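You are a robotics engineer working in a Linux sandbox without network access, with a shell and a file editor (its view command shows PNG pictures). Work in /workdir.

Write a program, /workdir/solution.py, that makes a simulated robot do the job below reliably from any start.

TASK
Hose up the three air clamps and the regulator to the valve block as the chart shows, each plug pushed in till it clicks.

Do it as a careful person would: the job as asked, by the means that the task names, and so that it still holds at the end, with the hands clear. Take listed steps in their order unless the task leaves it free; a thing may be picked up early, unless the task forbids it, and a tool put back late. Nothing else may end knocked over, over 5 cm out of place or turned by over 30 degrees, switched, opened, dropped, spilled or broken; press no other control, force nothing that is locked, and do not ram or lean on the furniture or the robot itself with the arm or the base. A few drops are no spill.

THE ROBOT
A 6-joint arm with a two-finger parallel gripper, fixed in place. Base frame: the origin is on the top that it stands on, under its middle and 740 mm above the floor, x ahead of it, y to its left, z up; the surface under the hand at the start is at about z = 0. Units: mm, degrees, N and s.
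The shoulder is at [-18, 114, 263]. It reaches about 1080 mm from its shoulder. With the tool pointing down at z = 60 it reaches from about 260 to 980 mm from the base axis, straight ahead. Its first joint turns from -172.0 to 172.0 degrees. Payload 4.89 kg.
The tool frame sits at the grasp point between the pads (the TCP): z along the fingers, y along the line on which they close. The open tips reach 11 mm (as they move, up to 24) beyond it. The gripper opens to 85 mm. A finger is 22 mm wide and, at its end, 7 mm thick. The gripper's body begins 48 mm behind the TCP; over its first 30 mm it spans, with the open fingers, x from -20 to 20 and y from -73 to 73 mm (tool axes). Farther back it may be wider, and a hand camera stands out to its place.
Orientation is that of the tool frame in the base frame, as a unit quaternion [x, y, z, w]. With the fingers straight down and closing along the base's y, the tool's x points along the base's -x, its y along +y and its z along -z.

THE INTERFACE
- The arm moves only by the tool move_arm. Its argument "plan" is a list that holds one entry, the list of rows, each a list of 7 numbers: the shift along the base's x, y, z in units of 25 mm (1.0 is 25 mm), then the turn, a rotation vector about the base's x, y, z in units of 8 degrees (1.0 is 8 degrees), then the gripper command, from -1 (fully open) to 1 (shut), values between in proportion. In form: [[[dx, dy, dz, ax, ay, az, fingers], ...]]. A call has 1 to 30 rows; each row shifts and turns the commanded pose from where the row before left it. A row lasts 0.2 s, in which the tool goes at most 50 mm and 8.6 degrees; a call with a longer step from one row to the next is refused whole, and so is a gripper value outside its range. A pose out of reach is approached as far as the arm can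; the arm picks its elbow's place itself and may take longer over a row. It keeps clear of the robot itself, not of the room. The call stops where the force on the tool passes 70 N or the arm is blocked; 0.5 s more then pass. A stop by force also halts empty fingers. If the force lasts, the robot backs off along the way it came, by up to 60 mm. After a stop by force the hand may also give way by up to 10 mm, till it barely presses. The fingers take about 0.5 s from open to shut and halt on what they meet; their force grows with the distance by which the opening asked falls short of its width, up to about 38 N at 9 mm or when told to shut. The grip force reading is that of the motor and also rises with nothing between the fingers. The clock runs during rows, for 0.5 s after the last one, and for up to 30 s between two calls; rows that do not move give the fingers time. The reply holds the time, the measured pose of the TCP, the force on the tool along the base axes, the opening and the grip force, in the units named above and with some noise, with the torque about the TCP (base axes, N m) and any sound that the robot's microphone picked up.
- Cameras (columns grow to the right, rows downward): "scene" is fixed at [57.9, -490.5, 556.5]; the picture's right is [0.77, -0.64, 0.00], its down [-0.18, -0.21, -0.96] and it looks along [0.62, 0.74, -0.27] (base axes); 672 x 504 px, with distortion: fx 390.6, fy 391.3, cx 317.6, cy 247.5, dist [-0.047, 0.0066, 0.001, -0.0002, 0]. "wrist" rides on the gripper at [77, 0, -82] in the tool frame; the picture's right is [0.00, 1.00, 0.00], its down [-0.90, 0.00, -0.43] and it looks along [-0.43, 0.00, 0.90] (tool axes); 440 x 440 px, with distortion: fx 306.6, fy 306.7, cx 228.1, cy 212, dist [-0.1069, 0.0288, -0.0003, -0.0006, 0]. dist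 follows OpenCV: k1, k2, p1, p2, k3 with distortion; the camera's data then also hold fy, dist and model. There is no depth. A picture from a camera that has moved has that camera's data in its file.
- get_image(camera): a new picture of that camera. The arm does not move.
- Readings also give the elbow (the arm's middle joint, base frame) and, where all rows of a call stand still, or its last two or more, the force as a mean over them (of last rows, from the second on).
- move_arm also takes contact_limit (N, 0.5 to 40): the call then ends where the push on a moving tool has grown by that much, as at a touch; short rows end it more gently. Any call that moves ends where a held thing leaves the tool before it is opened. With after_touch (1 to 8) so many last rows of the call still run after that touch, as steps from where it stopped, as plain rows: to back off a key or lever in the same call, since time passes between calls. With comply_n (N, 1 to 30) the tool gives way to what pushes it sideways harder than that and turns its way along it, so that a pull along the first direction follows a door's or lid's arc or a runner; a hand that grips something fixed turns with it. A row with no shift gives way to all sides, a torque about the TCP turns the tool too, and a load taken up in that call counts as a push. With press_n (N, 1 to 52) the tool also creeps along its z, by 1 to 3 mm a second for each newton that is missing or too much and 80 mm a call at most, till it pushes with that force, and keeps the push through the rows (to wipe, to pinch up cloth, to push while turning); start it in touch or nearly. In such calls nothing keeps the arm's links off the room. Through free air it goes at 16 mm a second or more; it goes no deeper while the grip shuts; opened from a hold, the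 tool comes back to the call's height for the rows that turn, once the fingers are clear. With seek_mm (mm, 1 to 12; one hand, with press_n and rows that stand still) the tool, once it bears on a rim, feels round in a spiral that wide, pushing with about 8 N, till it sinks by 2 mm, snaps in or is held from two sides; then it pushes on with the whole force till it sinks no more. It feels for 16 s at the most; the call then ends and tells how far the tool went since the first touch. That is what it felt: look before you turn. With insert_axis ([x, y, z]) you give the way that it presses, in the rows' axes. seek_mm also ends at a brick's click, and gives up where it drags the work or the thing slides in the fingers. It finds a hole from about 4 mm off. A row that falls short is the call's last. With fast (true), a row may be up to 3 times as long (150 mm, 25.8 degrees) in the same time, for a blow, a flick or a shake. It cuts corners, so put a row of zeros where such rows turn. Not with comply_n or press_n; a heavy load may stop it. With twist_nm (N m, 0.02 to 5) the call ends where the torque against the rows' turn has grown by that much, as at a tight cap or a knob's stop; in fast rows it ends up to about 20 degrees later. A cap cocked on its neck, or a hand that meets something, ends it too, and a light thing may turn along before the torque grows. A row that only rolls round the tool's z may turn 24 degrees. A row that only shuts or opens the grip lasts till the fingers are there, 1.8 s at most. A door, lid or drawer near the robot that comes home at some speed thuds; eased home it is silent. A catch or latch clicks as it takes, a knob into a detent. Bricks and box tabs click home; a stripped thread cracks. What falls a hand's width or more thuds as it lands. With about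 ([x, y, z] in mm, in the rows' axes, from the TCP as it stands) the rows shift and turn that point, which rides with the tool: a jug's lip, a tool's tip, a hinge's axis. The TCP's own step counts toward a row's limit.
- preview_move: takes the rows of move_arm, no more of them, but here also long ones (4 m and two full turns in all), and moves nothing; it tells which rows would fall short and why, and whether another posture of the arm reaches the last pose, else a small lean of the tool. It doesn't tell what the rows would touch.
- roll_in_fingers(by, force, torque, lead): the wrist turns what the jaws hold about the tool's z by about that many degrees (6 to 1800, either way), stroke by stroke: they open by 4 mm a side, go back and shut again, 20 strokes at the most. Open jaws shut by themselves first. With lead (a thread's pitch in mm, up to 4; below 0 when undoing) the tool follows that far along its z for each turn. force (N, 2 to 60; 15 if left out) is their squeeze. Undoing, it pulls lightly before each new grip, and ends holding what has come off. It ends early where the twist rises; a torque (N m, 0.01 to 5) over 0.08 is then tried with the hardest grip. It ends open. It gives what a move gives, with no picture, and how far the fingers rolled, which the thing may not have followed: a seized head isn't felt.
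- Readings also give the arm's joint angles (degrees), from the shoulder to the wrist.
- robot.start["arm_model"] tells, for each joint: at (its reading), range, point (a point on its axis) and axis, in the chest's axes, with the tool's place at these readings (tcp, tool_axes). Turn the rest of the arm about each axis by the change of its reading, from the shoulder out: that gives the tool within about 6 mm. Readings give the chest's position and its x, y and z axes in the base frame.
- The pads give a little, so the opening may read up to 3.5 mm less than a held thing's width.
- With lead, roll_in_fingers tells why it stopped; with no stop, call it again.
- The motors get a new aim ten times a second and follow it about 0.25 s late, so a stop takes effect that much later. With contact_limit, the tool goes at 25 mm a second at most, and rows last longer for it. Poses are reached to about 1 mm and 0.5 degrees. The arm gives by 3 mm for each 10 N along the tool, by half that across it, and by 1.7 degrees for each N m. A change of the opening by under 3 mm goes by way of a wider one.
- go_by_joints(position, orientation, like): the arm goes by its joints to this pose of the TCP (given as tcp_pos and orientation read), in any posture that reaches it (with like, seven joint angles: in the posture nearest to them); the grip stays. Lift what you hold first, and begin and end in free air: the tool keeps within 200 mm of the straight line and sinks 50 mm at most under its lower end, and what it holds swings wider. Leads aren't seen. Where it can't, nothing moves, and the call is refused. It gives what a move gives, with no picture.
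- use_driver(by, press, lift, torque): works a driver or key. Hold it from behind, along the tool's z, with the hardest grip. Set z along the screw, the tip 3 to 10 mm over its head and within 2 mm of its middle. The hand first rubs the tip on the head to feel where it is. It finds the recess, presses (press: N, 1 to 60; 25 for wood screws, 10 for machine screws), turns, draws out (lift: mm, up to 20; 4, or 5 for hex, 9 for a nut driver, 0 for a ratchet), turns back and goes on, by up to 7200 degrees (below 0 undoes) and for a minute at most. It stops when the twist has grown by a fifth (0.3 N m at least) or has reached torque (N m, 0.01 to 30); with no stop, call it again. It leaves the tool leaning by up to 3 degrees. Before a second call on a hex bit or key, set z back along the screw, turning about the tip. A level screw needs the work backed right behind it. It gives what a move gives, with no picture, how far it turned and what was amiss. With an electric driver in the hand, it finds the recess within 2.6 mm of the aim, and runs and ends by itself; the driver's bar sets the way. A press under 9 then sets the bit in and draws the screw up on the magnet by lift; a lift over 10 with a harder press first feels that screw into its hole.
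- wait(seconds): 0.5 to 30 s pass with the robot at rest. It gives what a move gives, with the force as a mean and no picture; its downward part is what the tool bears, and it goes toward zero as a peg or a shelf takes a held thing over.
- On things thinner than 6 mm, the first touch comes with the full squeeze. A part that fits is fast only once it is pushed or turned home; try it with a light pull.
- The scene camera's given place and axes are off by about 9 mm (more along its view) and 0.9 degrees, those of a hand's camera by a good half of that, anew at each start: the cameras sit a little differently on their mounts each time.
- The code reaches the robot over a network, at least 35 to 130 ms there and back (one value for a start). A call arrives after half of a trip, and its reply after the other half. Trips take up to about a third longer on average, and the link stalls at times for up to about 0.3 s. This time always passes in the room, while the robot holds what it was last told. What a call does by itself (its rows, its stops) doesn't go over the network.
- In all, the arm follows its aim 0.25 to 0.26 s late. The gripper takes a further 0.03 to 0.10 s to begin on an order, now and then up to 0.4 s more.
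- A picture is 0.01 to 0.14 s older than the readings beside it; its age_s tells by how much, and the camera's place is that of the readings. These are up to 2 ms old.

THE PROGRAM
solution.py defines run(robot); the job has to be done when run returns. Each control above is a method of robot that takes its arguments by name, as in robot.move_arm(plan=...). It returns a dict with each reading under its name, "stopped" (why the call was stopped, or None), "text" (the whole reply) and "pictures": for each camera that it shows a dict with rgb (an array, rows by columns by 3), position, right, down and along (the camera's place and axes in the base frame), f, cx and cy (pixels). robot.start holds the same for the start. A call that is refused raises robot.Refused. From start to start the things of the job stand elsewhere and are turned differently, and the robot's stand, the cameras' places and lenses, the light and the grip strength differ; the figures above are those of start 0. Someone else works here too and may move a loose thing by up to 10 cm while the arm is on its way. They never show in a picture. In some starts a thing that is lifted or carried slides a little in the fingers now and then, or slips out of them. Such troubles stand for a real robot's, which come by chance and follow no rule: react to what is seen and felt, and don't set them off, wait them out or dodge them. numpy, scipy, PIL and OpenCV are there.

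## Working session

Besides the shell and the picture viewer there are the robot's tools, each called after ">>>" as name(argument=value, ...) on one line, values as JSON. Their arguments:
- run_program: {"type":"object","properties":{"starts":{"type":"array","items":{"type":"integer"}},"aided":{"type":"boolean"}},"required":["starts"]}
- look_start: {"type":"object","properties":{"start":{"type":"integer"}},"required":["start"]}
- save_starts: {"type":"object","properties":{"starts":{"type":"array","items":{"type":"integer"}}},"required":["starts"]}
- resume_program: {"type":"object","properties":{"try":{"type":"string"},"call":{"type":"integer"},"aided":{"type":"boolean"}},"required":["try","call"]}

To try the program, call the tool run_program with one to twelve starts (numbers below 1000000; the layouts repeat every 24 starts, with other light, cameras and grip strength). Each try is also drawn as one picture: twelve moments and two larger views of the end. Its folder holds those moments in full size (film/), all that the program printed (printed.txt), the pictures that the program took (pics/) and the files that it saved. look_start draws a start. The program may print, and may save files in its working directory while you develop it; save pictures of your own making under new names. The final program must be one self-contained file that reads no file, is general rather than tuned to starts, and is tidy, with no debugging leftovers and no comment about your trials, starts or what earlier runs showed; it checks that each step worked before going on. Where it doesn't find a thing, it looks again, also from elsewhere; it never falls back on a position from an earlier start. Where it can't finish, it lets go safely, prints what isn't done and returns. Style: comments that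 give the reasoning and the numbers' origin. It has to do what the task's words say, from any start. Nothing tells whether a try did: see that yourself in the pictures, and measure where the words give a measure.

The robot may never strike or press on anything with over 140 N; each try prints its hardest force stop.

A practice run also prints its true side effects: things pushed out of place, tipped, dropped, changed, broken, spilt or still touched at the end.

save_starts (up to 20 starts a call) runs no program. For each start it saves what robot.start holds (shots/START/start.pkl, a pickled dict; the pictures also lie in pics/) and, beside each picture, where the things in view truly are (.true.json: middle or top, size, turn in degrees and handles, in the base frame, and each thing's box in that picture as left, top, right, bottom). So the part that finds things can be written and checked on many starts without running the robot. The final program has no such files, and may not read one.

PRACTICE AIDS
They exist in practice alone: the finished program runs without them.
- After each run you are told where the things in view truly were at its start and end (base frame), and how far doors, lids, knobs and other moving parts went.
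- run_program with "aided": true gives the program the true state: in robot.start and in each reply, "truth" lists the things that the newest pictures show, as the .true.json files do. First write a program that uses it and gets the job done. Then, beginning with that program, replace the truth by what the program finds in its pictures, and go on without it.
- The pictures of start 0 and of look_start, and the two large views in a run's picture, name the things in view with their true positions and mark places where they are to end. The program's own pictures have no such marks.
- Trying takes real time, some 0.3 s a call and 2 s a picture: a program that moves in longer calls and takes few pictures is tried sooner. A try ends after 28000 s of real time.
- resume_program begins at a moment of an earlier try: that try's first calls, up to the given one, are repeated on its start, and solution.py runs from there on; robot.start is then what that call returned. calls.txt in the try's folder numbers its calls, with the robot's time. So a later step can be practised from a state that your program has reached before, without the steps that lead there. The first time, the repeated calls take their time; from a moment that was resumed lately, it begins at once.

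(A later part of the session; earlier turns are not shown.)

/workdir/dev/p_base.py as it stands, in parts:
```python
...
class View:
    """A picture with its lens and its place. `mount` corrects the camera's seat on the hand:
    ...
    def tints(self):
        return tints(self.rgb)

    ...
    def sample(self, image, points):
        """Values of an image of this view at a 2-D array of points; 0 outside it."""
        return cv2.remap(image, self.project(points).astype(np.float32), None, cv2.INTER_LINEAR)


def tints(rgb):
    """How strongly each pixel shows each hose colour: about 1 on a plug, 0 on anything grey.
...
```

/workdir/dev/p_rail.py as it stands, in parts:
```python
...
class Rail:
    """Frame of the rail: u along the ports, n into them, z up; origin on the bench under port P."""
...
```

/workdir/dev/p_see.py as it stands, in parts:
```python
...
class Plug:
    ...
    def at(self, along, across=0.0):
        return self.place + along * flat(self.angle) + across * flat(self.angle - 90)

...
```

>>> run_program(starts=[120,123,124,131,132,134,135,137,139,141,142,143])

```text
start 120: the program ran to its end; ended at 1511 s after 871 calls; force stops 0; side effects: none; picture: runs/024_start120/film.png
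truly, at the start (base frame, mm): red air hose middle [437.0, 128.0, 4.0]; red hose plug middle [318.0, 179.0, 8.0], turned 56.0 degrees; red hose plug middle [344.0, 218.0, 8.0], turned 56.0 degrees; blue air hose middle [408.0, 268.0, 4.0]; blue hose plug middle [279.0, 277.0, 8.0], turned 75.0 degrees; blue hose plug middle [292.0, 323.0, 8.0], turned 75.0 degrees; yellow air hose middle [425.0, 596.0, 17.0]; yellow hose plug middle [382.0, 477.0, 10.0], turned -16.0 degrees; yellow hose plug middle [357.0, 493.0, 10.0], turned -39.0 degrees; blue air hose middle [402.0, 470.0, 4.0]; blue hose plug middle [286.0, 528.0, 8.0], turned 54.0 degrees; blue hose plug middle [314.0, 563.0, 8.0], turned 54.0 degrees; yellow air hose middle [404.0, 668.0, 4.0]; yellow hose plug middle [286.0, 620.0, 8.0], turned 101.0 degrees; yellow hose plug middle [274.0, 664.0, 8.0], turned 101.0 degrees; blue air hose middle [468.0, 678.0, 10.0]
truly, at the end (base frame, mm): red air hose middle [338.0, 350.0, 40.0]; red hose plug middle [219.0, 255.0, 50.0], turned 91.0 degrees; red hose plug middle [219.0, 442.0, 50.0], turned 90.0 degrees; blue air hose middle [335.0, 446.0, 40.0]; blue hose plug middle [219.0, 337.0, 50.0], turned 91.0 degrees; blue hose plug middle [219.0, 550.0, 50.0], turned 90.0 degrees; yellow air hose middle [333.0, 483.0, 31.0]; yellow hose plug middle [219.0, 586.0, 50.0], turned -90.0 degrees; yellow hose plug middle [219.0, 374.0, 50.0], turned -88.0 degrees; blue air hose middle [329.0, 603.0, 29.0]; blue hose plug middle [219.0, 478.0, 50.0], turned 91.0 degrees; blue hose plug middle [221.0, 726.0, 50.0], turned 88.0 degrees; yellow air hose middle [331.0, 642.0, 40.0]; yellow hose plug middle [219.0, 514.0, 50.0], turned 91.0 degrees; blue air hose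 middle [337.0, 724.0, 46.0]; blue hose plug middle [219.0, 826.0, 50.0], turned -92.0 degrees
RESULT 14 1511.0 []

start 123: the program ran to its end; ended at 1154 s after 655 calls; force stops 0; side effects: none; picture: runs/024_start123/film.png
truly, at the start (base frame, mm): red air hose middle [385.0, 217.0, 4.0]; red hose plug middle [258.0, 192.0, 8.0], turned 91.0 degrees; red hose plug middle [258.0, 239.0, 8.0], turned 91.0 degrees; blue air hose middle [393.0, 390.0, 20.0]; blue hose plug middle [289.0, 316.0, 9.0], turned 107.0 degrees; blue hose plug middle [275.0, 345.0, 8.0], turned 116.0 degrees; yellow air hose middle [400.0, 426.0, 12.0]; yellow hose plug middle [275.0, 434.0, 9.0], turned -87.0 degrees; yellow hose plug middle [279.0, 457.0, 10.0], turned -111.0 degrees; blue air hose middle [388.0, 543.0, 4.0]; blue hose plug middle [267.0, 499.0, 8.0], turned 99.0 degrees; blue hose plug middle [259.0, 545.0, 8.0], turned 99.0 degrees; yellow air hose middle [453.0, 672.0, 8.0]; yellow hose plug middle [333.0, 623.0, 8.0], turned 103.0 degrees; yellow hose plug middle [328.0, 656.0, 8.0], turned 108.0 degrees; blue air hose middle [436.0, 683.0, 7.0]
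truly, at the end (base frame, mm): red air hose middle [339.0, 350.0, 42.0]; red hose plug middle [219.0, 255.0, 50.0], turned 91.0 degrees; red hose plug middle [219.0, 442.0, 50.0], turned 90.0 degrees; blue air hose middle [335.0, 446.0, 32.0]; blue hose plug middle [220.0, 337.0, 50.0], turned 91.0 degrees; blue hose plug middle [221.0, 550.0, 50.0], turned 90.0 degrees; yellow air hose middle [334.0, 479.0, 39.0]; yellow hose plug middle [219.0, 586.0, 50.0], turned -91.0 degrees; yellow hose plug middle [219.0, 373.0, 50.0], turned -89.0 degrees; blue air hose middle [328.0, 603.0, 33.0]; blue hose plug middle [219.0, 478.0, 50.0], turned 91.0 degrees; blue hose plug middle [219.0, 727.0, 50.0], turned 89.0 degrees; yellow air hose middle [328.0, 639.0, 31.0]; yellow hose plug middle [221.0, 514.0, 50.0], turned 91.0 degrees; yellow hose plug middle [219.0, 763.0, 50.0], turned 89.0 degrees; blue air hose middle [336.0, 724.0, 40.0]
RESULT 14 1153.9 []

start 124: the program ran to its end; ended at 1084 s after 661 calls; force stops 0; side effects: none; picture: runs/024_start124/film.png
truly, at the start (base frame, mm): red air hose middle [524.0, 272.0, 6.0]; red hose plug middle [419.0, 179.0, 8.0], turned 120.0 degrees; red hose plug middle [389.0, 309.0, 8.0], turned 87.0 degrees; blue air hose middle [411.0, 306.0, 4.0]; blue hose plug middle [280.0, 292.0, 8.0], turned 86.0 degrees; blue hose plug middle [289.0, 341.0, 8.0], turned 88.0 degrees; yellow air hose middle [387.0, 435.0, 4.0]; yellow hose plug middle [258.0, 442.0, 8.0], turned 76.0 degrees; yellow hose plug middle [270.0, 487.0, 8.0], turned 76.0 degrees; blue air hose middle [408.0, 642.0, 6.0]; blue hose plug middle [313.0, 555.0, 8.0], turned 123.0 degrees; blue hose plug middle [293.0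, 586.0, 8.0], turned 125.0 degrees; yellow air hose middle [420.0, 689.0, 6.0]; yellow hose plug middle [293.0, 668.0, 8.0], turned 90.0 degrees; yellow hose plug middle [294.0, 708.0, 8.0], turned 92.0 degrees; blue air hose middle [393.0, 803.0, 4.0]
truly, at the end (base frame, mm): red air hose middle [338.0, 349.0, 39.0]; red hose plug middle [219.0, 255.0, 50.0], turned 90.0 degrees; red hose plug middle [219.0, 442.0, 50.0], turned 90.0 degrees; blue air hose middle [335.0, 444.0, 39.0]; blue hose plug middle [219.0, 337.0, 50.0], turned 90.0 degrees; blue hose plug middle [219.0, 550.0, 50.0], turned 89.0 degrees; yellow air hose middle [317.0, 480.0, 51.0]; yellow hose plug middle [220.0, 373.0, 50.0], turned 89.0 degrees; yellow hose plug middle [219.0, 586.0, 50.0], turned 89.0 degrees; blue air hose middle [324.0, 607.0, 28.0]; blue hose plug middle [220.0, 478.0, 50.0], turned 91.0 degrees; blue hose plug middle [219.0, 726.0, 50.0], turned 89.0 degrees; yellow air hose middle [328.0, 636.0, 31.0]; yellow hose plug middle [219.0, 514.0, 50.0], turned 91.0 degrees; yellow hose plug middle [220.0, 762.0, 50.0], turned 88.0 degrees; blue air hose middle [336.0, 724.0, 36.0]
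RESULT 14 1083.9 []

start 131: the program ran to its end; ended at 1013 s after 617 calls; force stops 0; side effects: none; picture: runs/024_start131/film.png
truly, at the start (base frame, mm): red air hose middle [281.0, -301.0, 9.0]; red hose plug middle [169.0, -236.0, 8.0], turned 50.0 degrees; red hose plug middle [192.0, -211.0, 8.0], turned 54.0 degrees; blue air hose middle [307.0, -291.0, 6.0]; blue hose plug middle [264.0, -175.0, 9.0], turned -153.0 degrees; blue hose plug middle [292.0, -165.0, 8.0], turned -178.0 degrees; yellow air hose middle [442.0, -292.0, 4.0]; yellow hose plug middle [411.0, -167.0, 8.0], turned 4.0 degrees; yellow hose plug middle [458.0, -164.0, 8.0], turned 3.0 degrees; blue air hose middle [529.0, -277.0, 4.0]; blue hose plug middle [546.0, -148.0, 8.0], turned -18.0 degrees; blue hose plug middle [590.0, -164.0, 8.0], turned -18.0 degrees; yellow air hose middle [646.0, -268.0, 4.0]; yellow hose plug middle [645.0, -139.0, 8.0], turned -10.0 degrees; yellow hose plug middle [692.0, -147.0, 8.0], turned -10.0 degrees; blue air hose middle [826.0, -269.0, 14.0]
truly, at the end (base frame, mm): red air hose middle [364.0, -187.0, 40.0]; red hose plug middle [256.0, -69.0, 50.0], turned 2.0 degrees; red hose plug middle [442.0, -69.0, 50.0], turned 0.0 degrees; blue air hose middle [449.0, -167.0, 40.0]; blue hose plug middle [550.0, -69.0, 50.0], turned 180.0 degrees; blue hose plug middle [337.0, -69.0, 50.0], turned -179.0 degrees; yellow air hose middle [487.0, -181.0, 29.0]; yellow hose plug middle [373.0, -69.0, 50.0], turned 1.0 degrees; yellow hose plug middle [586.0, -69.0, 50.0], turned -1.0 degrees; blue air hose middle [603.0, -177.0, 31.0]; blue hose plug middle [478.0, -69.0, 50.0], turned 1.0 degrees; yellow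 air hose middle [638.0, -178.0, 32.0]; yellow hose plug middle [514.0, -69.0, 50.0], turned 1.0 degrees; blue air hose middle [730.0, -174.0, 53.0]; blue hose plug middle [622.0, -69.0, 50.0], turned 0.0 degrees; yellow air hose middle [757.0, -173.0, 56.0]
RESULT 14 1012.8 []

start 132: the program ran to its end; ended at 1443 s after 866 calls; force stops 0; side effects: none; picture: runs/024_start132/film.png
truly, at the start (base frame, mm): red air hose middle [370.0, 103.0, 4.0]; red hose plug middle [243.0, 131.0, 8.0], turned 67.0 degrees; red hose plug middle [262.0, 174.0, 8.0], turned 67.0 degrees; blue air hose middle [382.0, 285.0, 6.0]; blue hose plug middle [264.0, 241.0, 9.0], turned -64.0 degrees; blue hose plug middle [259.0, 280.0, 8.0], turned -94.0 degrees; yellow air hose middle [366.0, 350.0, 6.0]; yellow hose plug middle [239.0, 342.0, 8.0], turned 83.0 degrees; yellow hose plug middle [240.0, 384.0, 8.0], turned 84.0 degrees; blue air hose middle [337.0, 444.0, 4.0]; blue hose plug middle [216.0, 489.0, 8.0], turned 59.0 degrees; blue hose plug middle [241.0, 529.0, 8.0], turned 59.0 degrees; yellow air hose middle [360.0, 690.0, 13.0]; yellow hose plug middle [277.0, 596.0, 9.0], turned -35.0 degrees; yellow hose plug middle [253.0, 624.0, 9.0], turned -62.0 degrees; blue air hose middle [351.0, 629.0, 8.0]
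truly, at the end (base frame, mm): red air hose middle [289.0, 299.0, 45.0]; red hose plug middle [169.0, 205.0, 50.0], turned 90.0 degrees; red hose plug middle [169.0, 392.0, 50.0], turned 90.0 degrees; blue air hose middle [285.0, 392.0, 44.0]; blue hose plug middle [170.0, 500.0, 50.0], turned -91.0 degrees; blue hose plug middle [169.0, 287.0, 50.0], turned -89.0 degrees; yellow air hose middle [285.0, 429.0, 40.0]; yellow hose plug middle [169.0, 323.0, 50.0], turned 91.0 degrees; yellow hose plug middle [169.0, 536.0, 50.0], turned 89.0 degrees; blue air hose middle [276.0, 541.0, 33.0]; blue hose plug middle [169.0, 428.0, 50.0], turned 90.0 degrees; blue hose plug middle [170.0, 677.0, 50.0], turned 90.0 degrees; yellow air hose middle [262.0, 578.0, 37.0]; yellow hose plug middle [170.0, 712.0, 50.0], turned -92.0 degrees; yellow hose plug middle [169.0, 464.0, 50.0], turned -89.0 degrees; blue air hose middle [290.0, 595.0, 27.0]
RESULT 13 1442.7 []

start 134: the program ran to its end; ended at 24 s after 18 calls; force stops 0; side effects: none; picture: runs/024_start134/film.png
truly, at the start (base frame, mm): red air hose middle [450.0, 163.0, 4.0]; red hose plug middle [326.0, 199.0, 8.0], turned 64.0 degrees; red hose plug middle [342.0, 232.0, 8.0], turned 68.0 degrees; blue air hose middle [390.0, 286.0, 4.0]; blue hose plug middle [269.0, 322.0, 8.0], turned 62.0 degrees; blue hose plug middle [285.0, 364.0, 8.0], turned 62.0 degrees; yellow air hose middle [469.0, 482.0, 4.0]; yellow hose plug middle [346.0, 443.0, 8.0], turned 97.0 degrees; yellow hose plug middle [341.0, 489.0, 8.0], turned 97.0 degrees; blue air hose middle [412.0, 598.0, 4.0]; blue hose plug middle [292.0, 548.0, 8.0], turned 102.0 degrees; blue hose plug middle [283.0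, 594.0, 8.0], turned 102.0 degrees; yellow air hose middle [408.0, 692.0, 11.0]; yellow hose plug middle [291.0, 649.0, 9.0], turned -64.0 degrees; yellow hose plug middle [284.0, 675.0, 8.0], turned -89.0 degrees; blue air hose middle [409.0, 720.0, 5.0]
truly, at the end (base frame, mm): red air hose middle [450.0, 163.0, 4.0]; red hose plug middle [326.0, 199.0, 8.0], turned 64.0 degrees; red hose plug middle [342.0, 232.0, 8.0], turned 68.0 degrees; blue air hose middle [390.0, 286.0, 4.0]; blue hose plug middle [269.0, 322.0, 8.0], turned 62.0 degrees; blue hose plug middle [285.0, 364.0, 8.0], turned 62.0 degrees; yellow air hose middle [469.0, 482.0, 4.0]; yellow hose plug middle [346.0, 443.0, 8.0], turned 97.0 degrees; yellow hose plug middle [341.0, 489.0, 8.0], turned 97.0 degrees; blue air hose middle [412.0, 598.0, 4.0]; blue hose plug middle [292.0, 548.0, 8.0], turned 102.0 degrees; blue hose plug middle [283.0, 594.0, 8.0], turned 102.0 degrees; yellow air hose middle [408.0, 692.0, 11.0]; yellow hose plug middle [291.0, 649.0, 9.0], turned -64.0 degrees; blue air hose middle [409.0, 720.0, 5.0]; blue hose plug middle [282.0, 742.0, 8.0], turned 71.0 degrees
p_base.GiveUp: the chart could not be read

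start 135: the program ran to its end; ended at 1022 s after 628 calls; force stops 0; side effects: none; picture: runs/024_start135/film.png
truly, at the start (base frame, mm): red air hose middle [470.0, 341.0, 9.0]; red hose plug middle [353.0, 283.0, 8.0], turned 105.0 degrees; red hose plug middle [341.0, 338.0, 9.0], turned 103.0 degrees; blue air hose middle [396.0, 338.0, 10.0]; blue hose plug middle [271.0, 333.0, 8.0], turned 81.0 degrees; blue hose plug middle [276.0, 380.0, 8.0], turned 82.0 degrees; yellow air hose middle [436.0, 433.0, 4.0]; yellow hose plug middle [307.0, 427.0, 8.0], turned 82.0 degrees; yellow hose plug middle [313.0, 474.0, 8.0], turned 82.0 degrees; blue air hose middle [430.0, 582.0, 4.0]; blue hose plug middle [308.0, 540.0, 8.0], turned 99.0 degrees; blue hose plug middle [301.0, 587.0, 8.0], turned 99.0 degrees; yellow air hose middle [410.0, 703.0, 16.0]; yellow hose plug middle [300.0, 641.0, 8.0], turned 109.0 degrees; yellow hose plug middle [284.0, 685.0, 8.0], turned 109.0 degrees; blue air hose middle [474.0, 679.0, 4.0]
truly, at the end (base frame, mm): red air hose middle [339.0, 351.0, 40.0]; red hose plug middle [219.0, 255.0, 50.0], turned 91.0 degrees; red hose plug middle [219.0, 442.0, 50.0], turned 90.0 degrees; blue air hose middle [333.0, 447.0, 38.0]; blue hose plug middle [219.0, 337.0, 50.0], turned 91.0 degrees; blue hose plug middle [219.0, 550.0, 50.0], turned 89.0 degrees; yellow air hose middle [333.0, 470.0, 45.0]; yellow hose plug middle [220.0, 373.0, 50.0], turned 89.0 degrees; yellow hose plug middle [219.0, 586.0, 50.0], turned 89.0 degrees; blue air hose middle [328.0, 603.0, 32.0]; blue hose plug middle [219.0, 478.0, 50.0], turned 91.0 degrees; blue hose plug middle [219.0, 727.0, 50.0], turned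 89.0 degrees; yellow air hose middle [330.0, 638.0, 37.0]; yellow hose plug middle [219.0, 514.0, 50.0], turned 91.0 degrees; yellow hose plug middle [219.0, 763.0, 50.0], turned 89.0 degrees; blue air hose middle [336.0, 723.0, 40.0]
RESULT 14 1022.1 []

start 137: the program ran to its end; ended at 1634 s after 947 calls; force stops 0; side effects: none; picture: runs/024_start137/film.png
truly, at the start (base frame, mm): red air hose middle [215.0, -255.0, 4.0]; red hose plug middle [186.0, -129.0, 8.0], turned 2.0 degrees; red hose plug middle [233.0, -128.0, 8.0], turned 2.0 degrees; blue air hose middle [366.0, -330.0, 4.0]; blue hose plug middle [325.0, -208.0, 8.0], turned 8.0 degrees; blue hose plug middle [372.0, -202.0, 8.0], turned 8.0 degrees; yellow air hose middle [449.0, -282.0, 4.0]; yellow hose plug middle [441.0, -153.0, 8.0], turned -7.0 degrees; yellow hose plug middle [487.0, -158.0, 8.0], turned -7.0 degrees; blue air hose middle [576.0, -244.0, 4.0]; blue hose plug middle [554.0, -117.0, 8.0], turned 0.0 degrees; blue hose plug middle [601.0, -117.0, 8.0], turned 0.0 degrees; yellow air hose middle [752.0, -259.0, 19.0]; yellow hose plug middle [667.0, -166.0, 9.0], turned -122.0 degrees; yellow hose plug middle [690.0, -151.0, 8.0], turned -150.0 degrees; blue air hose middle [814.0, -297.0, 19.0]
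truly, at the end (base frame, mm): red air hose middle [349.0, -188.0, 39.0]; red hose plug middle [255.0, -69.0, 50.0], turned 0.0 degrees; red hose plug middle [442.0, -69.0, 50.0], turned 0.0 degrees; blue air hose middle [444.0, -185.0, 37.0]; blue hose plug middle [337.0, -69.0, 50.0], turned 1.0 degrees; blue hose plug middle [550.0, -69.0, 50.0], turned 0.0 degrees; yellow air hose middle [540.0, -263.0, 24.0]; yellow hose plug middle [438.0, -159.0, 8.0], turned 33.0 degrees; yellow hose plug middle [604.0, -140.0, 13.0], turned 14.0 degrees; blue air hose middle [602.0, -178.0, 35.0]; blue hose plug middle [478.0, -69.0, 50.0], turned 1.0 degrees; blue hose plug middle [727.0, -69.0, 50.0], turned -1.0 degrees; yellow air hose middle [650.0, -178.0, 34.0]; yellow hose plug middle [515.0, -69.0, 50.0], turned 2.0 degrees; yellow hose plug middle [763.0, -69.0, 50.0], turned 0.0 degrees; blue air hose middle [726.0, -185.0, 38.0]
RESULT 12 1633.7 []

start 139: the program ran to its end; ended at 936 s after 559 calls; force stops 0; side effects: none; picture: runs/024_start139/film.png
truly, at the start (base frame, mm): red air hose middle [204.0, -292.0, 4.0]; red hose plug middle [226.0, -164.0, 8.0], turned -20.0 degrees; red hose plug middle [270.0, -181.0, 8.0], turned -20.0 degrees; blue air hose middle [421.0, -353.0, 4.0]; blue hose plug middle [329.0, -262.0, 8.0], turned 35.0 degrees; blue hose plug middle [368.0, -236.0, 8.0], turned 35.0 degrees; yellow air hose middle [345.0, -278.0, 14.0]; yellow hose plug middle [382.0, -160.0, 8.0], turned -22.0 degrees; yellow hose plug middle [426.0, -177.0, 8.0], turned -22.0 degrees; blue air hose middle [554.0, -308.0, 4.0]; blue hose plug middle [498.0, -191.0, 8.0], turned 15.0 degrees; blue hose plug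 middle [544.0, -179.0, 8.0], turned 15.0 degrees; yellow air hose middle [689.0, -332.0, 4.0]; yellow hose plug middle [656.0, -207.0, 8.0], turned 4.0 degrees; yellow hose plug middle [703.0, -204.0, 8.0], turned 4.0 degrees; blue air hose middle [760.0, -332.0, 4.0]
truly, at the end (base frame, mm): red air hose middle [349.0, -238.0, 36.0]; red hose plug middle [255.0, -119.0, 50.0], turned 0.0 degrees; red hose plug middle [442.0, -119.0, 50.0], turned 0.0 degrees; blue air hose middle [444.0, -234.0, 35.0]; blue hose plug middle [337.0, -119.0, 50.0], turned 0.0 degrees; blue hose plug middle [550.0, -119.0, 50.0], turned -1.0 degrees; yellow air hose middle [474.0, -235.0, 36.0]; yellow hose plug middle [373.0, -119.0, 50.0], turned 1.0 degrees; yellow hose plug middle [586.0, -119.0, 50.0], turned -1.0 degrees; blue air hose middle [602.0, -228.0, 32.0]; blue hose plug middle [478.0, -119.0, 50.0], turned 1.0 degrees; blue hose plug middle [727.0, -119.0, 50.0], turned -1.0 degrees; yellow air hose middle [638.0, -227.0, 31.0]; yellow hose plug middle [514.0, -119.0, 50.0], turned 1.0 degrees; yellow hose plug middle [763.0, -119.0, 50.0], turned -1.0 degrees; blue air hose middle [723.0, -236.0, 33.0]
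RESULT 14 936.0 []

start 141: the program ran to its end; ended at 1049 s after 612 calls; force stops 0; side effects: none; picture: runs/024_start141/film.png
truly, at the start (base frame, mm): red air hose middle [208.0, -286.0, 4.0]; red hose plug middle [214.0, -157.0, 8.0], turned -13.0 degrees; red hose plug middle [260.0, -168.0, 8.0], turned -13.0 degrees; blue air hose middle [413.0, -392.0, 9.0]; blue hose plug middle [327.0, -301.0, 10.0], turned -129.0 degrees; blue hose plug middle [359.0, -279.0, 8.0], turned -160.0 degrees; yellow air hose middle [417.0, -394.0, 9.0]; yellow hose plug middle [440.0, -269.0, 8.0], turned -21.0 degrees; yellow hose plug middle [484.0, -282.0, 8.0], turned -22.0 degrees; blue air hose middle [524.0, -300.0, 4.0]; blue hose plug middle [504.0, -170.0, 8.0], turned -10.0 degrees; blue hose plug middle [550.0, -178.0, 8.0], turned -10.0 degrees; yellow air hose middle [647.0, -341.0, 4.0]; yellow hose plug middle [657.0, -213.0, 8.0], turned -15.0 degrees; yellow hose plug middle [702.0, -225.0, 8.0], turned -15.0 degrees; blue air hose middle [771.0, -347.0, 4.0]
truly, at the end (base frame, mm): red air hose middle [349.0, -238.0, 39.0]; red hose plug middle [255.0, -119.0, 50.0], turned 0.0 degrees; red hose plug middle [442.0, -119.0, 50.0], turned 0.0 degrees; blue air hose middle [443.0, -234.0, 39.0]; blue hose plug middle [550.0, -119.0, 50.0], turned 179.0 degrees; blue hose plug middle [337.0, -119.0, 50.0], turned -179.0 degrees; yellow air hose middle [479.0, -234.0, 36.0]; yellow hose plug middle [373.0, -119.0, 50.0], turned 1.0 degrees; yellow hose plug middle [586.0, -119.0, 50.0], turned 0.0 degrees; blue air hose middle [607.0, -228.0, 34.0]; blue hose plug middle [478.0, -119.0, 50.0], turned 1.0 degrees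; blue hose plug middle [726.0, -120.0, 50.0], turned -2.0 degrees; yellow air hose middle [638.0, -228.0, 32.0]; yellow hose plug middle [514.0, -119.0, 50.0], turned 1.0 degrees; yellow hose plug middle [763.0, -119.0, 50.0], turned -1.0 degrees; blue air hose middle [724.0, -235.0, 35.0]
RESULT 14 1049.3 []

start 142: the program ran to its end; ended at 1334 s after 783 calls; force stops 0; side effects: none; picture: runs/024_start142/film.png
truly, at the start (base frame, mm): red air hose middle [176.0, -308.0, 4.0]; red hose plug middle [200.0, -181.0, 8.0], turned -22.0 degrees; red hose plug middle [244.0, -199.0, 8.0], turned -21.0 degrees; blue air hose middle [328.0, -309.0, 4.0]; blue hose plug middle [311.0, -181.0, 8.0], turned -3.0 degrees; blue hose plug middle [358.0, -184.0, 8.0], turned -3.0 degrees; yellow air hose middle [466.0, -281.0, 4.0]; yellow hose plug middle [410.0, -164.0, 8.0], turned 15.0 degrees; yellow hose plug middle [456.0, -152.0, 8.0], turned 15.0 degrees; blue air hose middle [563.0, -259.0, 6.0]; blue hose plug middle [540.0, -130.0, 8.0], turned 0.0 degrees; blue hose plug middle [598.0, -135.0, 8.0], turned -5.0 degrees; yellow air hose middle [578.0, -292.0, 9.0]; yellow hose plug middle [643.0, -184.0, 9.0], turned -40.0 degrees; yellow hose plug middle [671.0, -202.0, 9.0], turned -38.0 degrees; blue air hose middle [833.0, -312.0, 9.0]
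truly, at the end (base frame, mm): red air hose middle [349.0, -188.0, 38.0]; red hose plug middle [255.0, -69.0, 50.0], turned 0.0 degrees; red hose plug middle [442.0, -69.0, 50.0], turned 0.0 degrees; blue air hose middle [445.0, -185.0, 37.0]; blue hose plug middle [337.0, -69.0, 50.0], turned 1.0 degrees; blue hose plug middle [550.0, -69.0, 50.0], turned 0.0 degrees; yellow air hose middle [481.0, -184.0, 33.0]; yellow hose plug middle [373.0, -69.0, 50.0], turned 1.0 degrees; yellow hose plug middle [586.0, -69.0, 50.0], turned 0.0 degrees; blue air hose middle [610.0, -176.0, 29.0]; blue hose plug middle [478.0, -69.0, 50.0], turned 1.0 degrees; blue hose plug middle [727.0, -70.0, 50.0], turned -1.0 degrees; yellow air hose middle [628.0, -175.0, 28.0]; yellow hose plug middle [514.0, -69.0, 50.0], turned 0.0 degrees; yellow hose plug middle [762.0, -70.0, 50.0], turned -2.0 degrees; blue air hose middle [736.0, -165.0, 58.0]
RESULT 14 1333.5 []

start 143: the program ran to its end; ended at 1116 s after 626 calls; force stops 0; side effects: none; picture: runs/024_start143/film.png
truly, at the start (base frame, mm): red air hose middle [391.0, 253.0, 6.0]; red hose plug middle [294.0, 170.0, 8.0], turned 123.0 degrees; red hose plug middle [282.0, 188.0, 8.0], turned 128.0 degrees; blue air hose middle [339.0, 240.0, 10.0]; blue hose plug middle [219.0, 272.0, 9.0], turned -98.0 degrees; blue hose plug middle [226.0, 297.0, 8.0], turned -122.0 degrees; yellow air hose middle [304.0, 391.0, 4.0]; yellow hose plug middle [176.0, 374.0, 8.0], turned 87.0 degrees; yellow hose plug middle [178.0, 421.0, 8.0], turned 87.0 degrees; blue air hose middle [304.0, 525.0, 17.0]; blue hose plug middle [190.0, 467.0, 9.0], turned 98.0 degrees; blue hose plug middle [175.0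, 521.0, 8.0], turned 100.0 degrees; yellow air hose middle [298.0, 631.0, 7.0]; yellow hose plug middle [187.0, 570.0, 8.0], turned 112.0 degrees; yellow hose plug middle [171.0, 614.0, 8.0], turned 112.0 degrees; blue air hose middle [383.0, 587.0, 6.0]
truly, at the end (base frame, mm): red air hose middle [233.0, 323.0, 44.0]; red hose plug middle [119.0, 205.0, 50.0], turned 91.0 degrees; red hose plug middle [119.0, 392.0, 50.0], turned 90.0 degrees; blue air hose middle [221.0, 406.0, 46.0]; blue hose plug middle [119.0, 500.0, 50.0], turned -90.0 degrees; blue hose plug middle [119.0, 287.0, 50.0], turned -89.0 degrees; yellow air hose middle [232.0, 426.0, 44.0]; yellow hose plug middle [120.0, 323.0, 50.0], turned 91.0 degrees; yellow hose plug middle [119.0, 536.0, 50.0], turned 89.0 degrees; blue air hose middle [228.0, 550.0, 37.0]; blue hose plug middle [119.0, 428.0, 50.0], turned 93.0 degrees; blue hose plug middle [119.0, 677.0, 50.0], turned 90.0 degrees; yellow air hose middle [230.0, 585.0, 34.0]; yellow hose plug middle [119.0, 464.0, 50.0], turned 91.0 degrees; yellow hose plug middle [119.0, 713.0, 50.0], turned 89.0 degrees; blue air hose middle [234.0, 673.0, 33.0]
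RESULT 14 1116.3 []
```

```bash
cd /workdir/dev; python3 brief.py 024_start132 024_start137 | cut -c1-330; cat ../runs/024_start134/out.txt; ls ../runs/024_start134/pics | head -40
```

```text
== 024_start132

#0 s320 hose [b(294,-78,-37), b(328,-101,-34)] 2; 
#1 s16 hose [y(-50,-82,-7), y(-8,-82,-5)] 2; #2 1A b(95,-59,-32); 
#5 s146 mate (b(147,-58,-34), 25, 7) 99; #6 ORANGE OPEN y(206,-119,53); #9 ORANGE CLOSE b(146,-58,-34); #12 1B y(215,-102,49); 
#15 s320 hose [b(291,-75,-47), b(314,-98,-53)] 1 pick b(314,-98,-56) [body a-6 l45 o28 e[-3. -2.] c5.7] h1.3 f2 w15.2 move lay [362. -98.] -36 0.6 ; 
#17 s250 hose [b(340,-47,-61), b(367,-96,-66)] 1 options None [tube a-126 l35.0 o26 e[-2. 3.] x[0. 0.] c13.7] pick b(340,-47,-61) [tube a-126 l35.0 o26 e[-2. 3.] x[0. 0.] c13.7] h0.3 f1 w5.0 move lay [412. -79.] -42 0.9 stopped [ 275. -134. 20.]; 
#19 s390 hose [b(378,-94,-68), b(360,-68,-62)]X1 1 pick b(359,-70,-62) [body a-6 l45 y10 r0 o30 c6.4] h7.7 f3 w11.1 MISS move; 
#22 s320 hose [b(358,-72,-62), b(373,-94,-66)] 1 wedge 7.9 f3 wedge 7.5 f5 pick b(356,-72,-62) [body! a-6 l45 o23 c4.9] h8.1 f4 w0.0 MISS move; 
#25 s160 hose [b(359,-76,-64), b(372,-96,-66)] 2 options [body! a-6 l45 o23 c12.2] [tube a-50 l35 y2 r0.0 o23 z5 e[-4. -2.] x[0. 0.] c14.8] wedge 8.1 f3 wedge 7.7 f4 pick b(358,-78,-64) [body! a-6 l45 o23 c12.2] h8.2 f3 w9.2 MISS move; 
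#28 s480 hose [b(358,-79,-65), b(371,-102,-68)] 1 options [body a4 l0 o24 c13.0] [tube a-76 l35 y3 r0.0 o26 e[ 4. -7.] x[0. 0.] c12.7] pick b(358,-79,-65) [tube a-76 l35 y3 r0.0 o26 e[ 4. -7.] x[0. 0.] c12.7] h5.2 f5 w2.2 MISS move; 
#31 s320 hose [b(345,-76,-68), b(356,-94,-62)] 1 options [body! a-14 l35 o23 c16.6] [tube a-46 l35 y-0 r0.0 o26 e[ 3. -7.] x[0. 0.] c14.2] pick b(345,-76,-68) [tube a-46 l35 y-0 r0.0 o26 e[ 3. -7.] x[0. 0.] c14.2] h0.6 f2 w4.5 move lay [409. -84.] -41 0.7 ; #33 3A b(360,-115,-86); 
#36 s290 mate 60; 
#37 s230 mate 60; 
#38 s350 mate (b(302,-56,-56|0.69), 25, 25) 80 pick b(302,-56,-58) [body a-6 l45 o30 slant e[ -5. -31.] c8.3] h4.1 f10 w0.0 MISS move; 
#41 s290 mate (b(284,-26,-37|0.84), 20, 20) 80 options [body a-6 l45 o30 slant e[-21. -13.] x[-37. -13.] c12.4] [tube a-106 l35.0 o22 z9 e[ 5. -14.] x[0. 0.] c34.8] pick b(284,-26,-40) [body a-6 l45 o30 slant e[-21. -13.] x[-37. -13.] c12.4] h10.1 f6 w0.1 MISS move; 
#44 s230 mate (b(294,-45,-46|0.74), 20, 20) 80 options [body a-5 l45 y10 r0 o35 slant e[ -9. -40.] x[ -9. -48.] c13.6] None pick b(294,-46,-52) [body a-5 l45 y10 r0 o35 slant e[ -9. -40.] x[ -9. -48.] c13.6] h1.3 f6 w31.7 MISS move; 
#47 s350 mate 80; 
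#48 s290 mate 80; 
#49 s230 mate (b(289,-33,-40|0.81), 16, 16) 80 options [body a-5 l45 y-10 r0 o35 slant e[-17. -49.] x[-17. -65.] c17.9] None pick b(288,-32,-42) [body a-5 l45 y-10 r0 o35 slant e[-17. -49.] x[-17. -65.] c17.9] h19.1 f6 w0.1 MISS move; 
#52 s350 mate (b(284,-28,-39|0.80), 20, 20) 80 options [body a-5 l45 y10 r0 o35 e[-20. -11.] x[-36. -19.] c18.7] None pick b(284,-29,-40) [body a-5 l45 y10 r0 o35 e[-20. -11.] x[-36. -19.] c18.7] h19.2 f4 w0.1 MISS move; 
#55 s421 hose [y(403,-155,-25), y(442,-163,-19)] 1 pick y(403,-155,-24) [body a-6 l45 o30 c0.0] h0.9 f1 w17.8 carry stopped row 10: the held thing left the tool; the command [ 400. -159. 68.]; #58 3B y(400,-146,-26); 
#61 s326 mate (y(406,-150,-71), 29, 9) 100 pick y(406,-150,-72) [body a-6 l45 o30 c2.0] h1.0 f1 w17.3 withdraw stopped [ 402. -152. 21.] [1. 0. 1.]; #63 WHITE OPEN y(403,-125,-64); #66 2B y(-8,-83,-8); #69 GREEN OPEN y(-5,-82,46); 
#72 s-86 hose [b(-112,-102,-4), b(-150,-107,27)]X0 1 pick b(-112,-102,-4) [body a-6 l45 o30 c4.0] h1.4 f1 w17.1 move lay [-192. -142.] 20 1.6 ; 
#74 s-156 hose [b(-195,-141,26), b(-149,-112,23)] 1 pick b(-149,-112,23) [body a-6 l45 o30 c0.0] h0.1 f1 w17.3 2A r0 False| True; 
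#78 s-2 mate (b(-76,-140,68), 49, 14) (b(286,-28,-37), 70, 18) 115 pick b(-75,-140,68) [body a-6 l45 o30 c0.0] h1.2 f1 w17.2 GREEN CLOSE r0 False home True; #81 P r(-220,-105,-23); 
#84 s-110 mate (r(-166,-90,51), 12, 12) 80 pick r(-166,-90,51) [body a-6 l45 o30 c0.0] h0.0 f1 w17.3 REGULATOR OUT r0 False| True; 
#88 s360; 
#89 s150; 
#90 s-80 RESULT 13 1442.7 [] ; 
== 024_start137

#0 s320 hose [b(362,-113,8), b(310,-133,29)]X0 2 pick b(361,-114,4) [body a-6 l45 o30 c4.0] h0.5 f0 w16.9 move lay [ 242. -193.] 28 1.8 ; 
#2 s250 hose [b(242,-186,45), b(314,-134,22)] 3 pick b(314,-134,23) [body a-6 l45 o30 c4.0] h0.7 f0 w17.4 move lay [ 362. -110.] 6 0.6 ; 
#4 s390 hose [b(249,-166,41), b(358,-112,11)] 2; 
#5 s16 hose [y(-2,-96,-7), y(44,-101,-6)] 2; #6 1A b(112,-60,0); 
#9 s146 mate (b(152,-53,-33), 41, 7) 114; #10 1B y(202,-146,52); #13 ORANGE OPEN y(223,-30,-13); #16 ORANGE CLOSE b(152,-53,-31); 
#19 s320 hose [b(204,-119,-4), b(276,-127,-13|0.75)] 1 pick b(276,-128,-14) [body a-6 l45 o30 e[-2. -8.] c5.4] h1.3 f1 w17.2 move lay [ 356. -103.] -19 0.9 ; #21 3A b(190,-116,20); 
#24 s290 mate (b(351,-48,-38), 11, 11) 80 pick b(350,-48,-38) [body a-6 l45 o30 slant e[-15. -19.] c2.2] h1.3 f7 w17.3 WHITE CLOSE r0 False| False home False; 
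#28 s230 mate (b(380,-26,-33), 32, 12) 100 pick b(379,-28,-32) [body a-5 l45 y30 r0 o42 x[ 0. -8.] c6.2] h0.1 f1 w19.2 move lay [340. -90.] -48 3.2 ; 
#30 s350 mate (b(361,-52,-34), 12, 12) 80 pick b(360,-53,-32) [body a-5 l45 y10 r0 o35 c2.7] h0.6 f3 w17.5 WHITE CLOSE r0 False| True; 
#34 s421 hose [y(430,-238,-124), y(441,-213,-100)]X1 1 pick y(439,-212,-98) [body a6 l35 o24 c8.1] h0.2 f1 w17.0 move lay [ 417. -197.] -62 16.5 ; 
#36 s351 hose [y(430,-238,-122), y(437,-194,-90)]X0 2 pick y(428,-236,-122) [body a-5 l45 y20 r0 o39 c2.8] h-0.3 f2 w16.0 3B r0 False| True; 
#40 s326 mate (y(338,-174,-118), 22, 16) 85 pick y(335,-174,-117,z14) [body a1 l45 y20 r0 o39 z7 c7.5] h5.5 f1 w15.3 move lay [ 386. -110.] -54 1.7 ; 
#42 s266 mate (y(398,-135,-82), 18, 13) 86 pick y(396,-136,-83) [body a-6 l45 o30 c0.0] h1.0 f0 w15.3 WHITE OPEN r0 False home True; 
#45 s16 hose [y(-2,-96,-7), y(45,-101,-7)] 1 pick y(45,-102,-8) [body a-6 l45 o30 e[-4. -3.] x[-12. -11.] c1.3] h1.1 f2 w17.1 carry stopped row 27: the held thing left the tool; the command [143. -45. 67.]; 
#48 s-54 hose [y(6,-90,40), y(120,-50,15,z28|0.83)] 1 pick y(6,-91,40) [body a-6 l45 o30 c4.0] h-0.0 f1 w17.1 move lay [-34. -90.] 28 0.4 ; 
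#50 s86 hose [y(-30,-92,44)] 1 pick y(-30,-93,44) [body a-6 l45 o30 c4.0] h0.9 f1 w17.3 move lay [-38. -84.] 27 0.1 ; 
#52 s16 hose [y(-33,-86,43)] 1 pick y(-32,-87,43) [body a-6 l45 o30 c4.0] h-0.0 f0 w17.1 move lay [-33. -78.] 25 0.2 ; 
#54 s-144 hose [y(-28,-80,38)] 1 pick y(-28,-80,38) [body a-6 l45 o30 c4.0] h-0.0 f1 w17.2 move lay [-44. -80.] 25 0.2 ; 
#56 s176 hose [y(-42,-81,41), y(146,-46,-28|0.72)] 1 pick y(148,-48,-21,z14) [body a-6 l45 o30 z7 c4.0] h6.0 f1 w17.1 move lay [154. -70.] -11 0.8 ; 
#58 s16 hose [y(16,-93,33), y(156,-67,4|0.73)] 1 pick y(16,-94,33) [body a-6 l45 o30 c4.0] h1.3 f1 w16.9 move lay [-32. -85.] 23 0.5 ; 
#60 s-54 hose [y(-28,-88,38)] 1 pick y(-27,-88,38) [body a-6 l45 o30 c4.0] h0.5 f1 w16.8 move lay [-36. -80.] 23 0.1 ; 
#62 s86 hose [y(-31,-82,35), y(175,-73,-33|0.71)] 1 pick y(173,-75,-27,z14) [body a-6 l45 o30 z7 e[-9. 0.] x[-21. 0.] c5.4] h5.4 f1 w17.1 move lay [159. -81.] -12 0.4 ; 
#64 s16 hose [y(15,-94,29), y(161,-78,-16|0.71)] 1 pick y(158,-80,-14,z14) [body a-12 l45 o30 z7 c4.6] h5.7 f1 w17.4 move lay [161. -78.] -6 0.2 ; 
#66 s-144 hose [y(20,-96,31)] 1 pick y(20,-96,31) [body a-6 l45 o30 c4.0] h1.3 f1 w17.3 move lay [-36. -88.] 24 0.6 ; 
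#68 s176 hose [y(-31,-90,38), y(185,-84,-38|0.75)] 1 pick y(184,-85,-29,z14) [body a-6 l45 o30 z7 e[-5. -2.] x[-29. 2.] c5.3] h5.1 f1 w15.1 move lay [161. -84.] -12 0.5 ; #70 2A b(-70,-145,8); #73 GREEN CLOSE b(-78,-131,67); 
#76 s-187 hose [r(-256,-72,2), r(-209,-70,2)] 1 pick r(-209,-71,2) [body a-6 l45 o30 c0.0] h1.3 f1 w17.2 P r0 False| True; #80 REGULATOR OUT r(-170,-87,50); 
#83 s360; 
#84 s150; 
#85 s-80 RESULT 12 1633.7 [] ; 
cal [210.13 441.07  -1.31 180.  ] [-3.49  0.86 -0.23 -0.12  0.32 -0.25] 0.08
Traceback (most recent call last):
  File "solution.py", line 6, in run
    try: importlib.import_module(name).run(resume.Counting(robot))
         ~~~~~~~~~~~~~~~~~~~~~~~~~~~~~~~~~^^^^^^^^^^^^^^^^^^^^^^^^
  File "/workdir/dev/p_job.py", line 524, in run
    job = Job(robot); job.set_up()  #DEV
                      ~~~~~~~~~~^^
  File "/workdir/dev/p_job.py", line 43, in set_up
    self.spans = read_chart(self.arm, self.rail)
                 ~~~~~~~~~~^^^^^^^^^^^^^^^^^^^^^
  File "/workdir/dev/p_see.py", line 36, in read_chart
    raise GiveUp("the chart could not be read")
p_base.GiveUp: the chart could not be read
000_scene.json
000_scene.png
000_wrist.json
000_wrist.png
002_wrist.json
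002_wrist.png
005_wrist.json
005_wrist.png
007_wrist.json
007_wrist.png
009_wrist.json
009_wrist.png
012_wrist.json
012_wrist.png
014_wrist.json
014_wrist.png
016_wrist.json
016_wrist.png
019_wrist.json
019_wrist.png
021_wrist.json
021_wrist.png
```

```bash
cd /workdir/dev; ls ../runs/024_start134/pics | tail -12; cat ../runs/024_start134/calls.txt | tail -12 | cut -c1-200; python3 - <<'E'
import cv2,glob,numpy as np
fs=sorted(glob.glob('/workdir/runs/024_start134/pics/*wrist.png'))[-5:]
cv2.imwrite('m1.png',np.hstack([cv2.imread(f) for f in fs])); print(fs)
E
```

```text
009_wrist.json
009_wrist.png
012_wrist.json
012_wrist.png
014_wrist.json
014_wrist.png
016_wrist.json
016_wrist.png
019_wrist.json
019_wrist.png
021_wrist.json
021_wrist.png
7 9.4 s move_arm
8 9.7 s get_image
9 11.7 s move_arm
10 11.8 s get_image
11 14.4 s move_arm
12 14.5 s get_image
13 15.9 s move_arm
14 16.0 s get_image
15 22.8 s move_arm
16 22.9 s get_image
17 24.2 s move_arm
18 24.3 s get_image
['/workdir/runs/024_start134/pics/012_wrist.png', '/workdir/runs/024_start134/pics/014_wrist.png', '/workdir/runs/024_start134/pics/016_wrist.png', '/workdir/runs/024_start134/pics/019_wrist.png', '/workdir/runs/024_start134/pics/021_wrist.png']
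```

View /workdir/dev/m1.png

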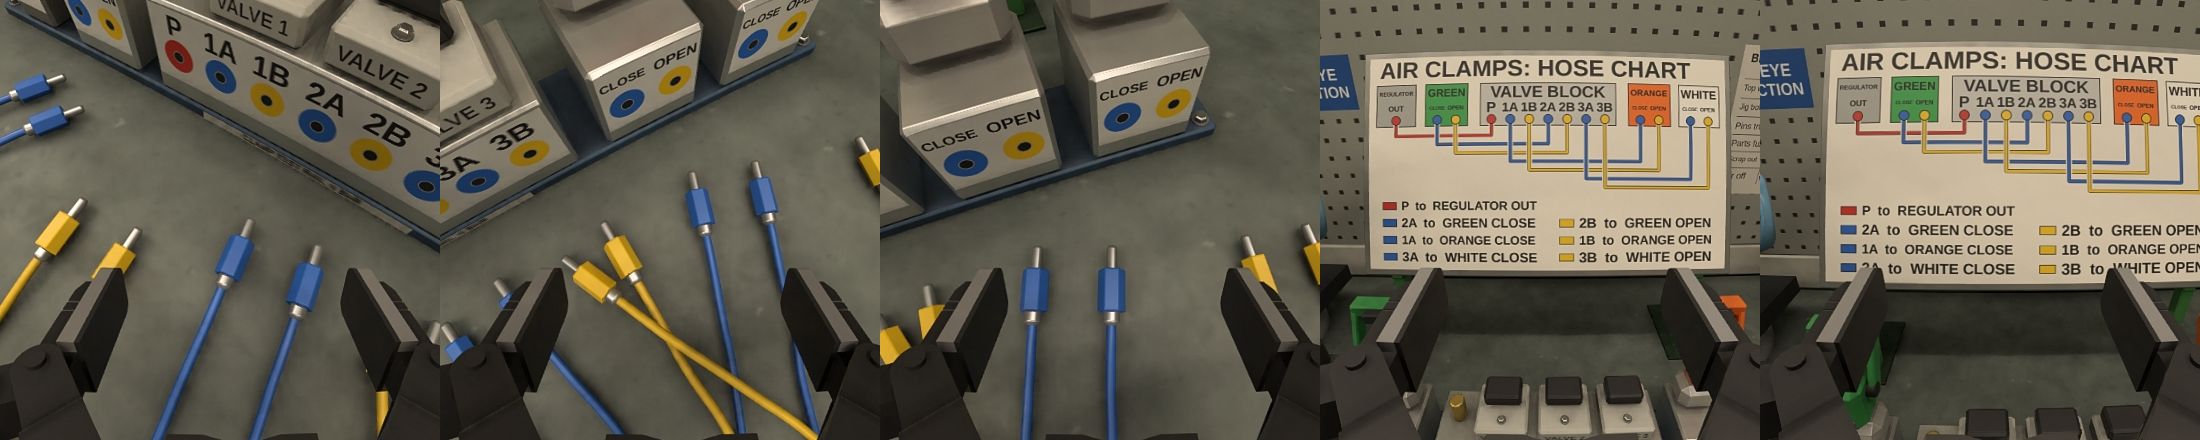

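```bash
cd /workdir/dev; cat data.py; cat > t_chart.py <<'E'
from ev import *
import json
def load(f,mount=(0,)*6):
    j=json.load(open(f[:-4]+'.json')); j['rgb']=cv2.imread(f)[:,:,::-1].copy(); return j
d='/workdir/runs/024_start134/'
j=load(d+'pics/019_wrist.png'); print({k:v for k,v in j.items() if k!='rgb'})
rail=Rail(210.13,441.07,-1.31,180.); view=View(j,[-3.49,0.86,-0.23,-0.12,0.32,-0.25])
us, slope = np.arange(-190, 420), np.arange(330, 40, -1)[:, None]
sheet = rail.at(us, 200 + slope * np.sin(np.radians(25)), 180 + slope * np.cos(np.radians(25)))
t=np.dstack([view.sample(view.tints[c],sheet) for c in ('red','yellow','blue')])
im=np.hstack([view.sample(view.rgb,sheet),(t*255).astype(np.uint8),((t>0.45)*255).astype(np.uint8)])
cv2.imwrite('m1.png',im[:,:,::-1])
E
python3 t_chart.py
```

```text
import sys,pickle,glob; sys.path.insert(0,'/workdir/dev')
from p_see import *
from PIL import Image
np.set_printoptions(precision=1,suppress=True,linewidth=200)
def L(s): return pickle.load(open(glob.glob(f'/workdir/runs/01[23]_start{s}/log.pkl')[0],'rb'))
def rect(view,rail,u0=-340,u1=560,n0=-420,n1=20,res=1.0,z=5,img=None):
    us,ns=np.arange(u0,u1,res),np.arange(n1,n0,-res)
    return view.sample(view.rgb if img is None else img,rail.at(us[None,:],ns[:,None],z))
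def grid(ims,cols,path):
    h,w=ims[0].shape[:2]; rows=-(-len(ims)//cols); out=np.zeros((rows*h,cols*w,3),np.uint8)
    for i,im in enumerate(ims): out[i//cols*h:i//cols*h+im.shape[0],i%cols*w:i%cols*w+im.shape[1]]=im
    Image.fromarray(out).save(path)
def bench_image(b,scale=1.5,paths=(),plugs=(),tint=False):
    h,w=b.any.shape; rail=b.rail
    us=np.arange(b.corner[0],b.corner[0]+w,1/scale); ns=np.arange(b.corner[1]+h,b.corner[1],-1/scale)
    if tint:
        t=b.tint; im=(np.dstack([t['red']+t['yellow'],t['yellow'],t['blue']]).clip(0,1)*255).astype(np.uint8)[::-1]; im=cv2.resize(im,(len(us),len(ns)))
    else: im=b.view.sample(b.view.rgb,rail.at(us[None,:],ns[:,None],AXIS_HEIGHT)).copy()
    px=lambda p:np.round(np.c_[(np.atleast_2d(p)[:,0]-us[0])*scale,(ns[0]-np.atleast_2d(p)[:,1])*scale]).astype(np.int32)
    for p in paths: cv2.polylines(im,[px(p)],False,(255,255,255),1)
    for p in plugs: cv2.polylines(im,[px([p.at(14,-8.5),p.at(14,0),p.at(29),p.at(14,0),p.at(14,8.5),p.at(-14,8.5),p.at(-14,-8.5)])],True,(0,255,0),1)
    return im
{'position': [388.6, 549.8, 466.8], 'right': [0.0029, 1.0, -0.0035], 'down': [0.4313, -0.0044, -0.9022], 'along': [-0.9022, 0.0011, -0.4313], 'f': 306.6, 'cx': 228.1, 'cy': 212.0, 'fy': 306.7, 'dist': [-0.1069, 0.0288, -0.0003, -0.0006, 0], 'model': 'radial', 'age_s': 0.124}
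```

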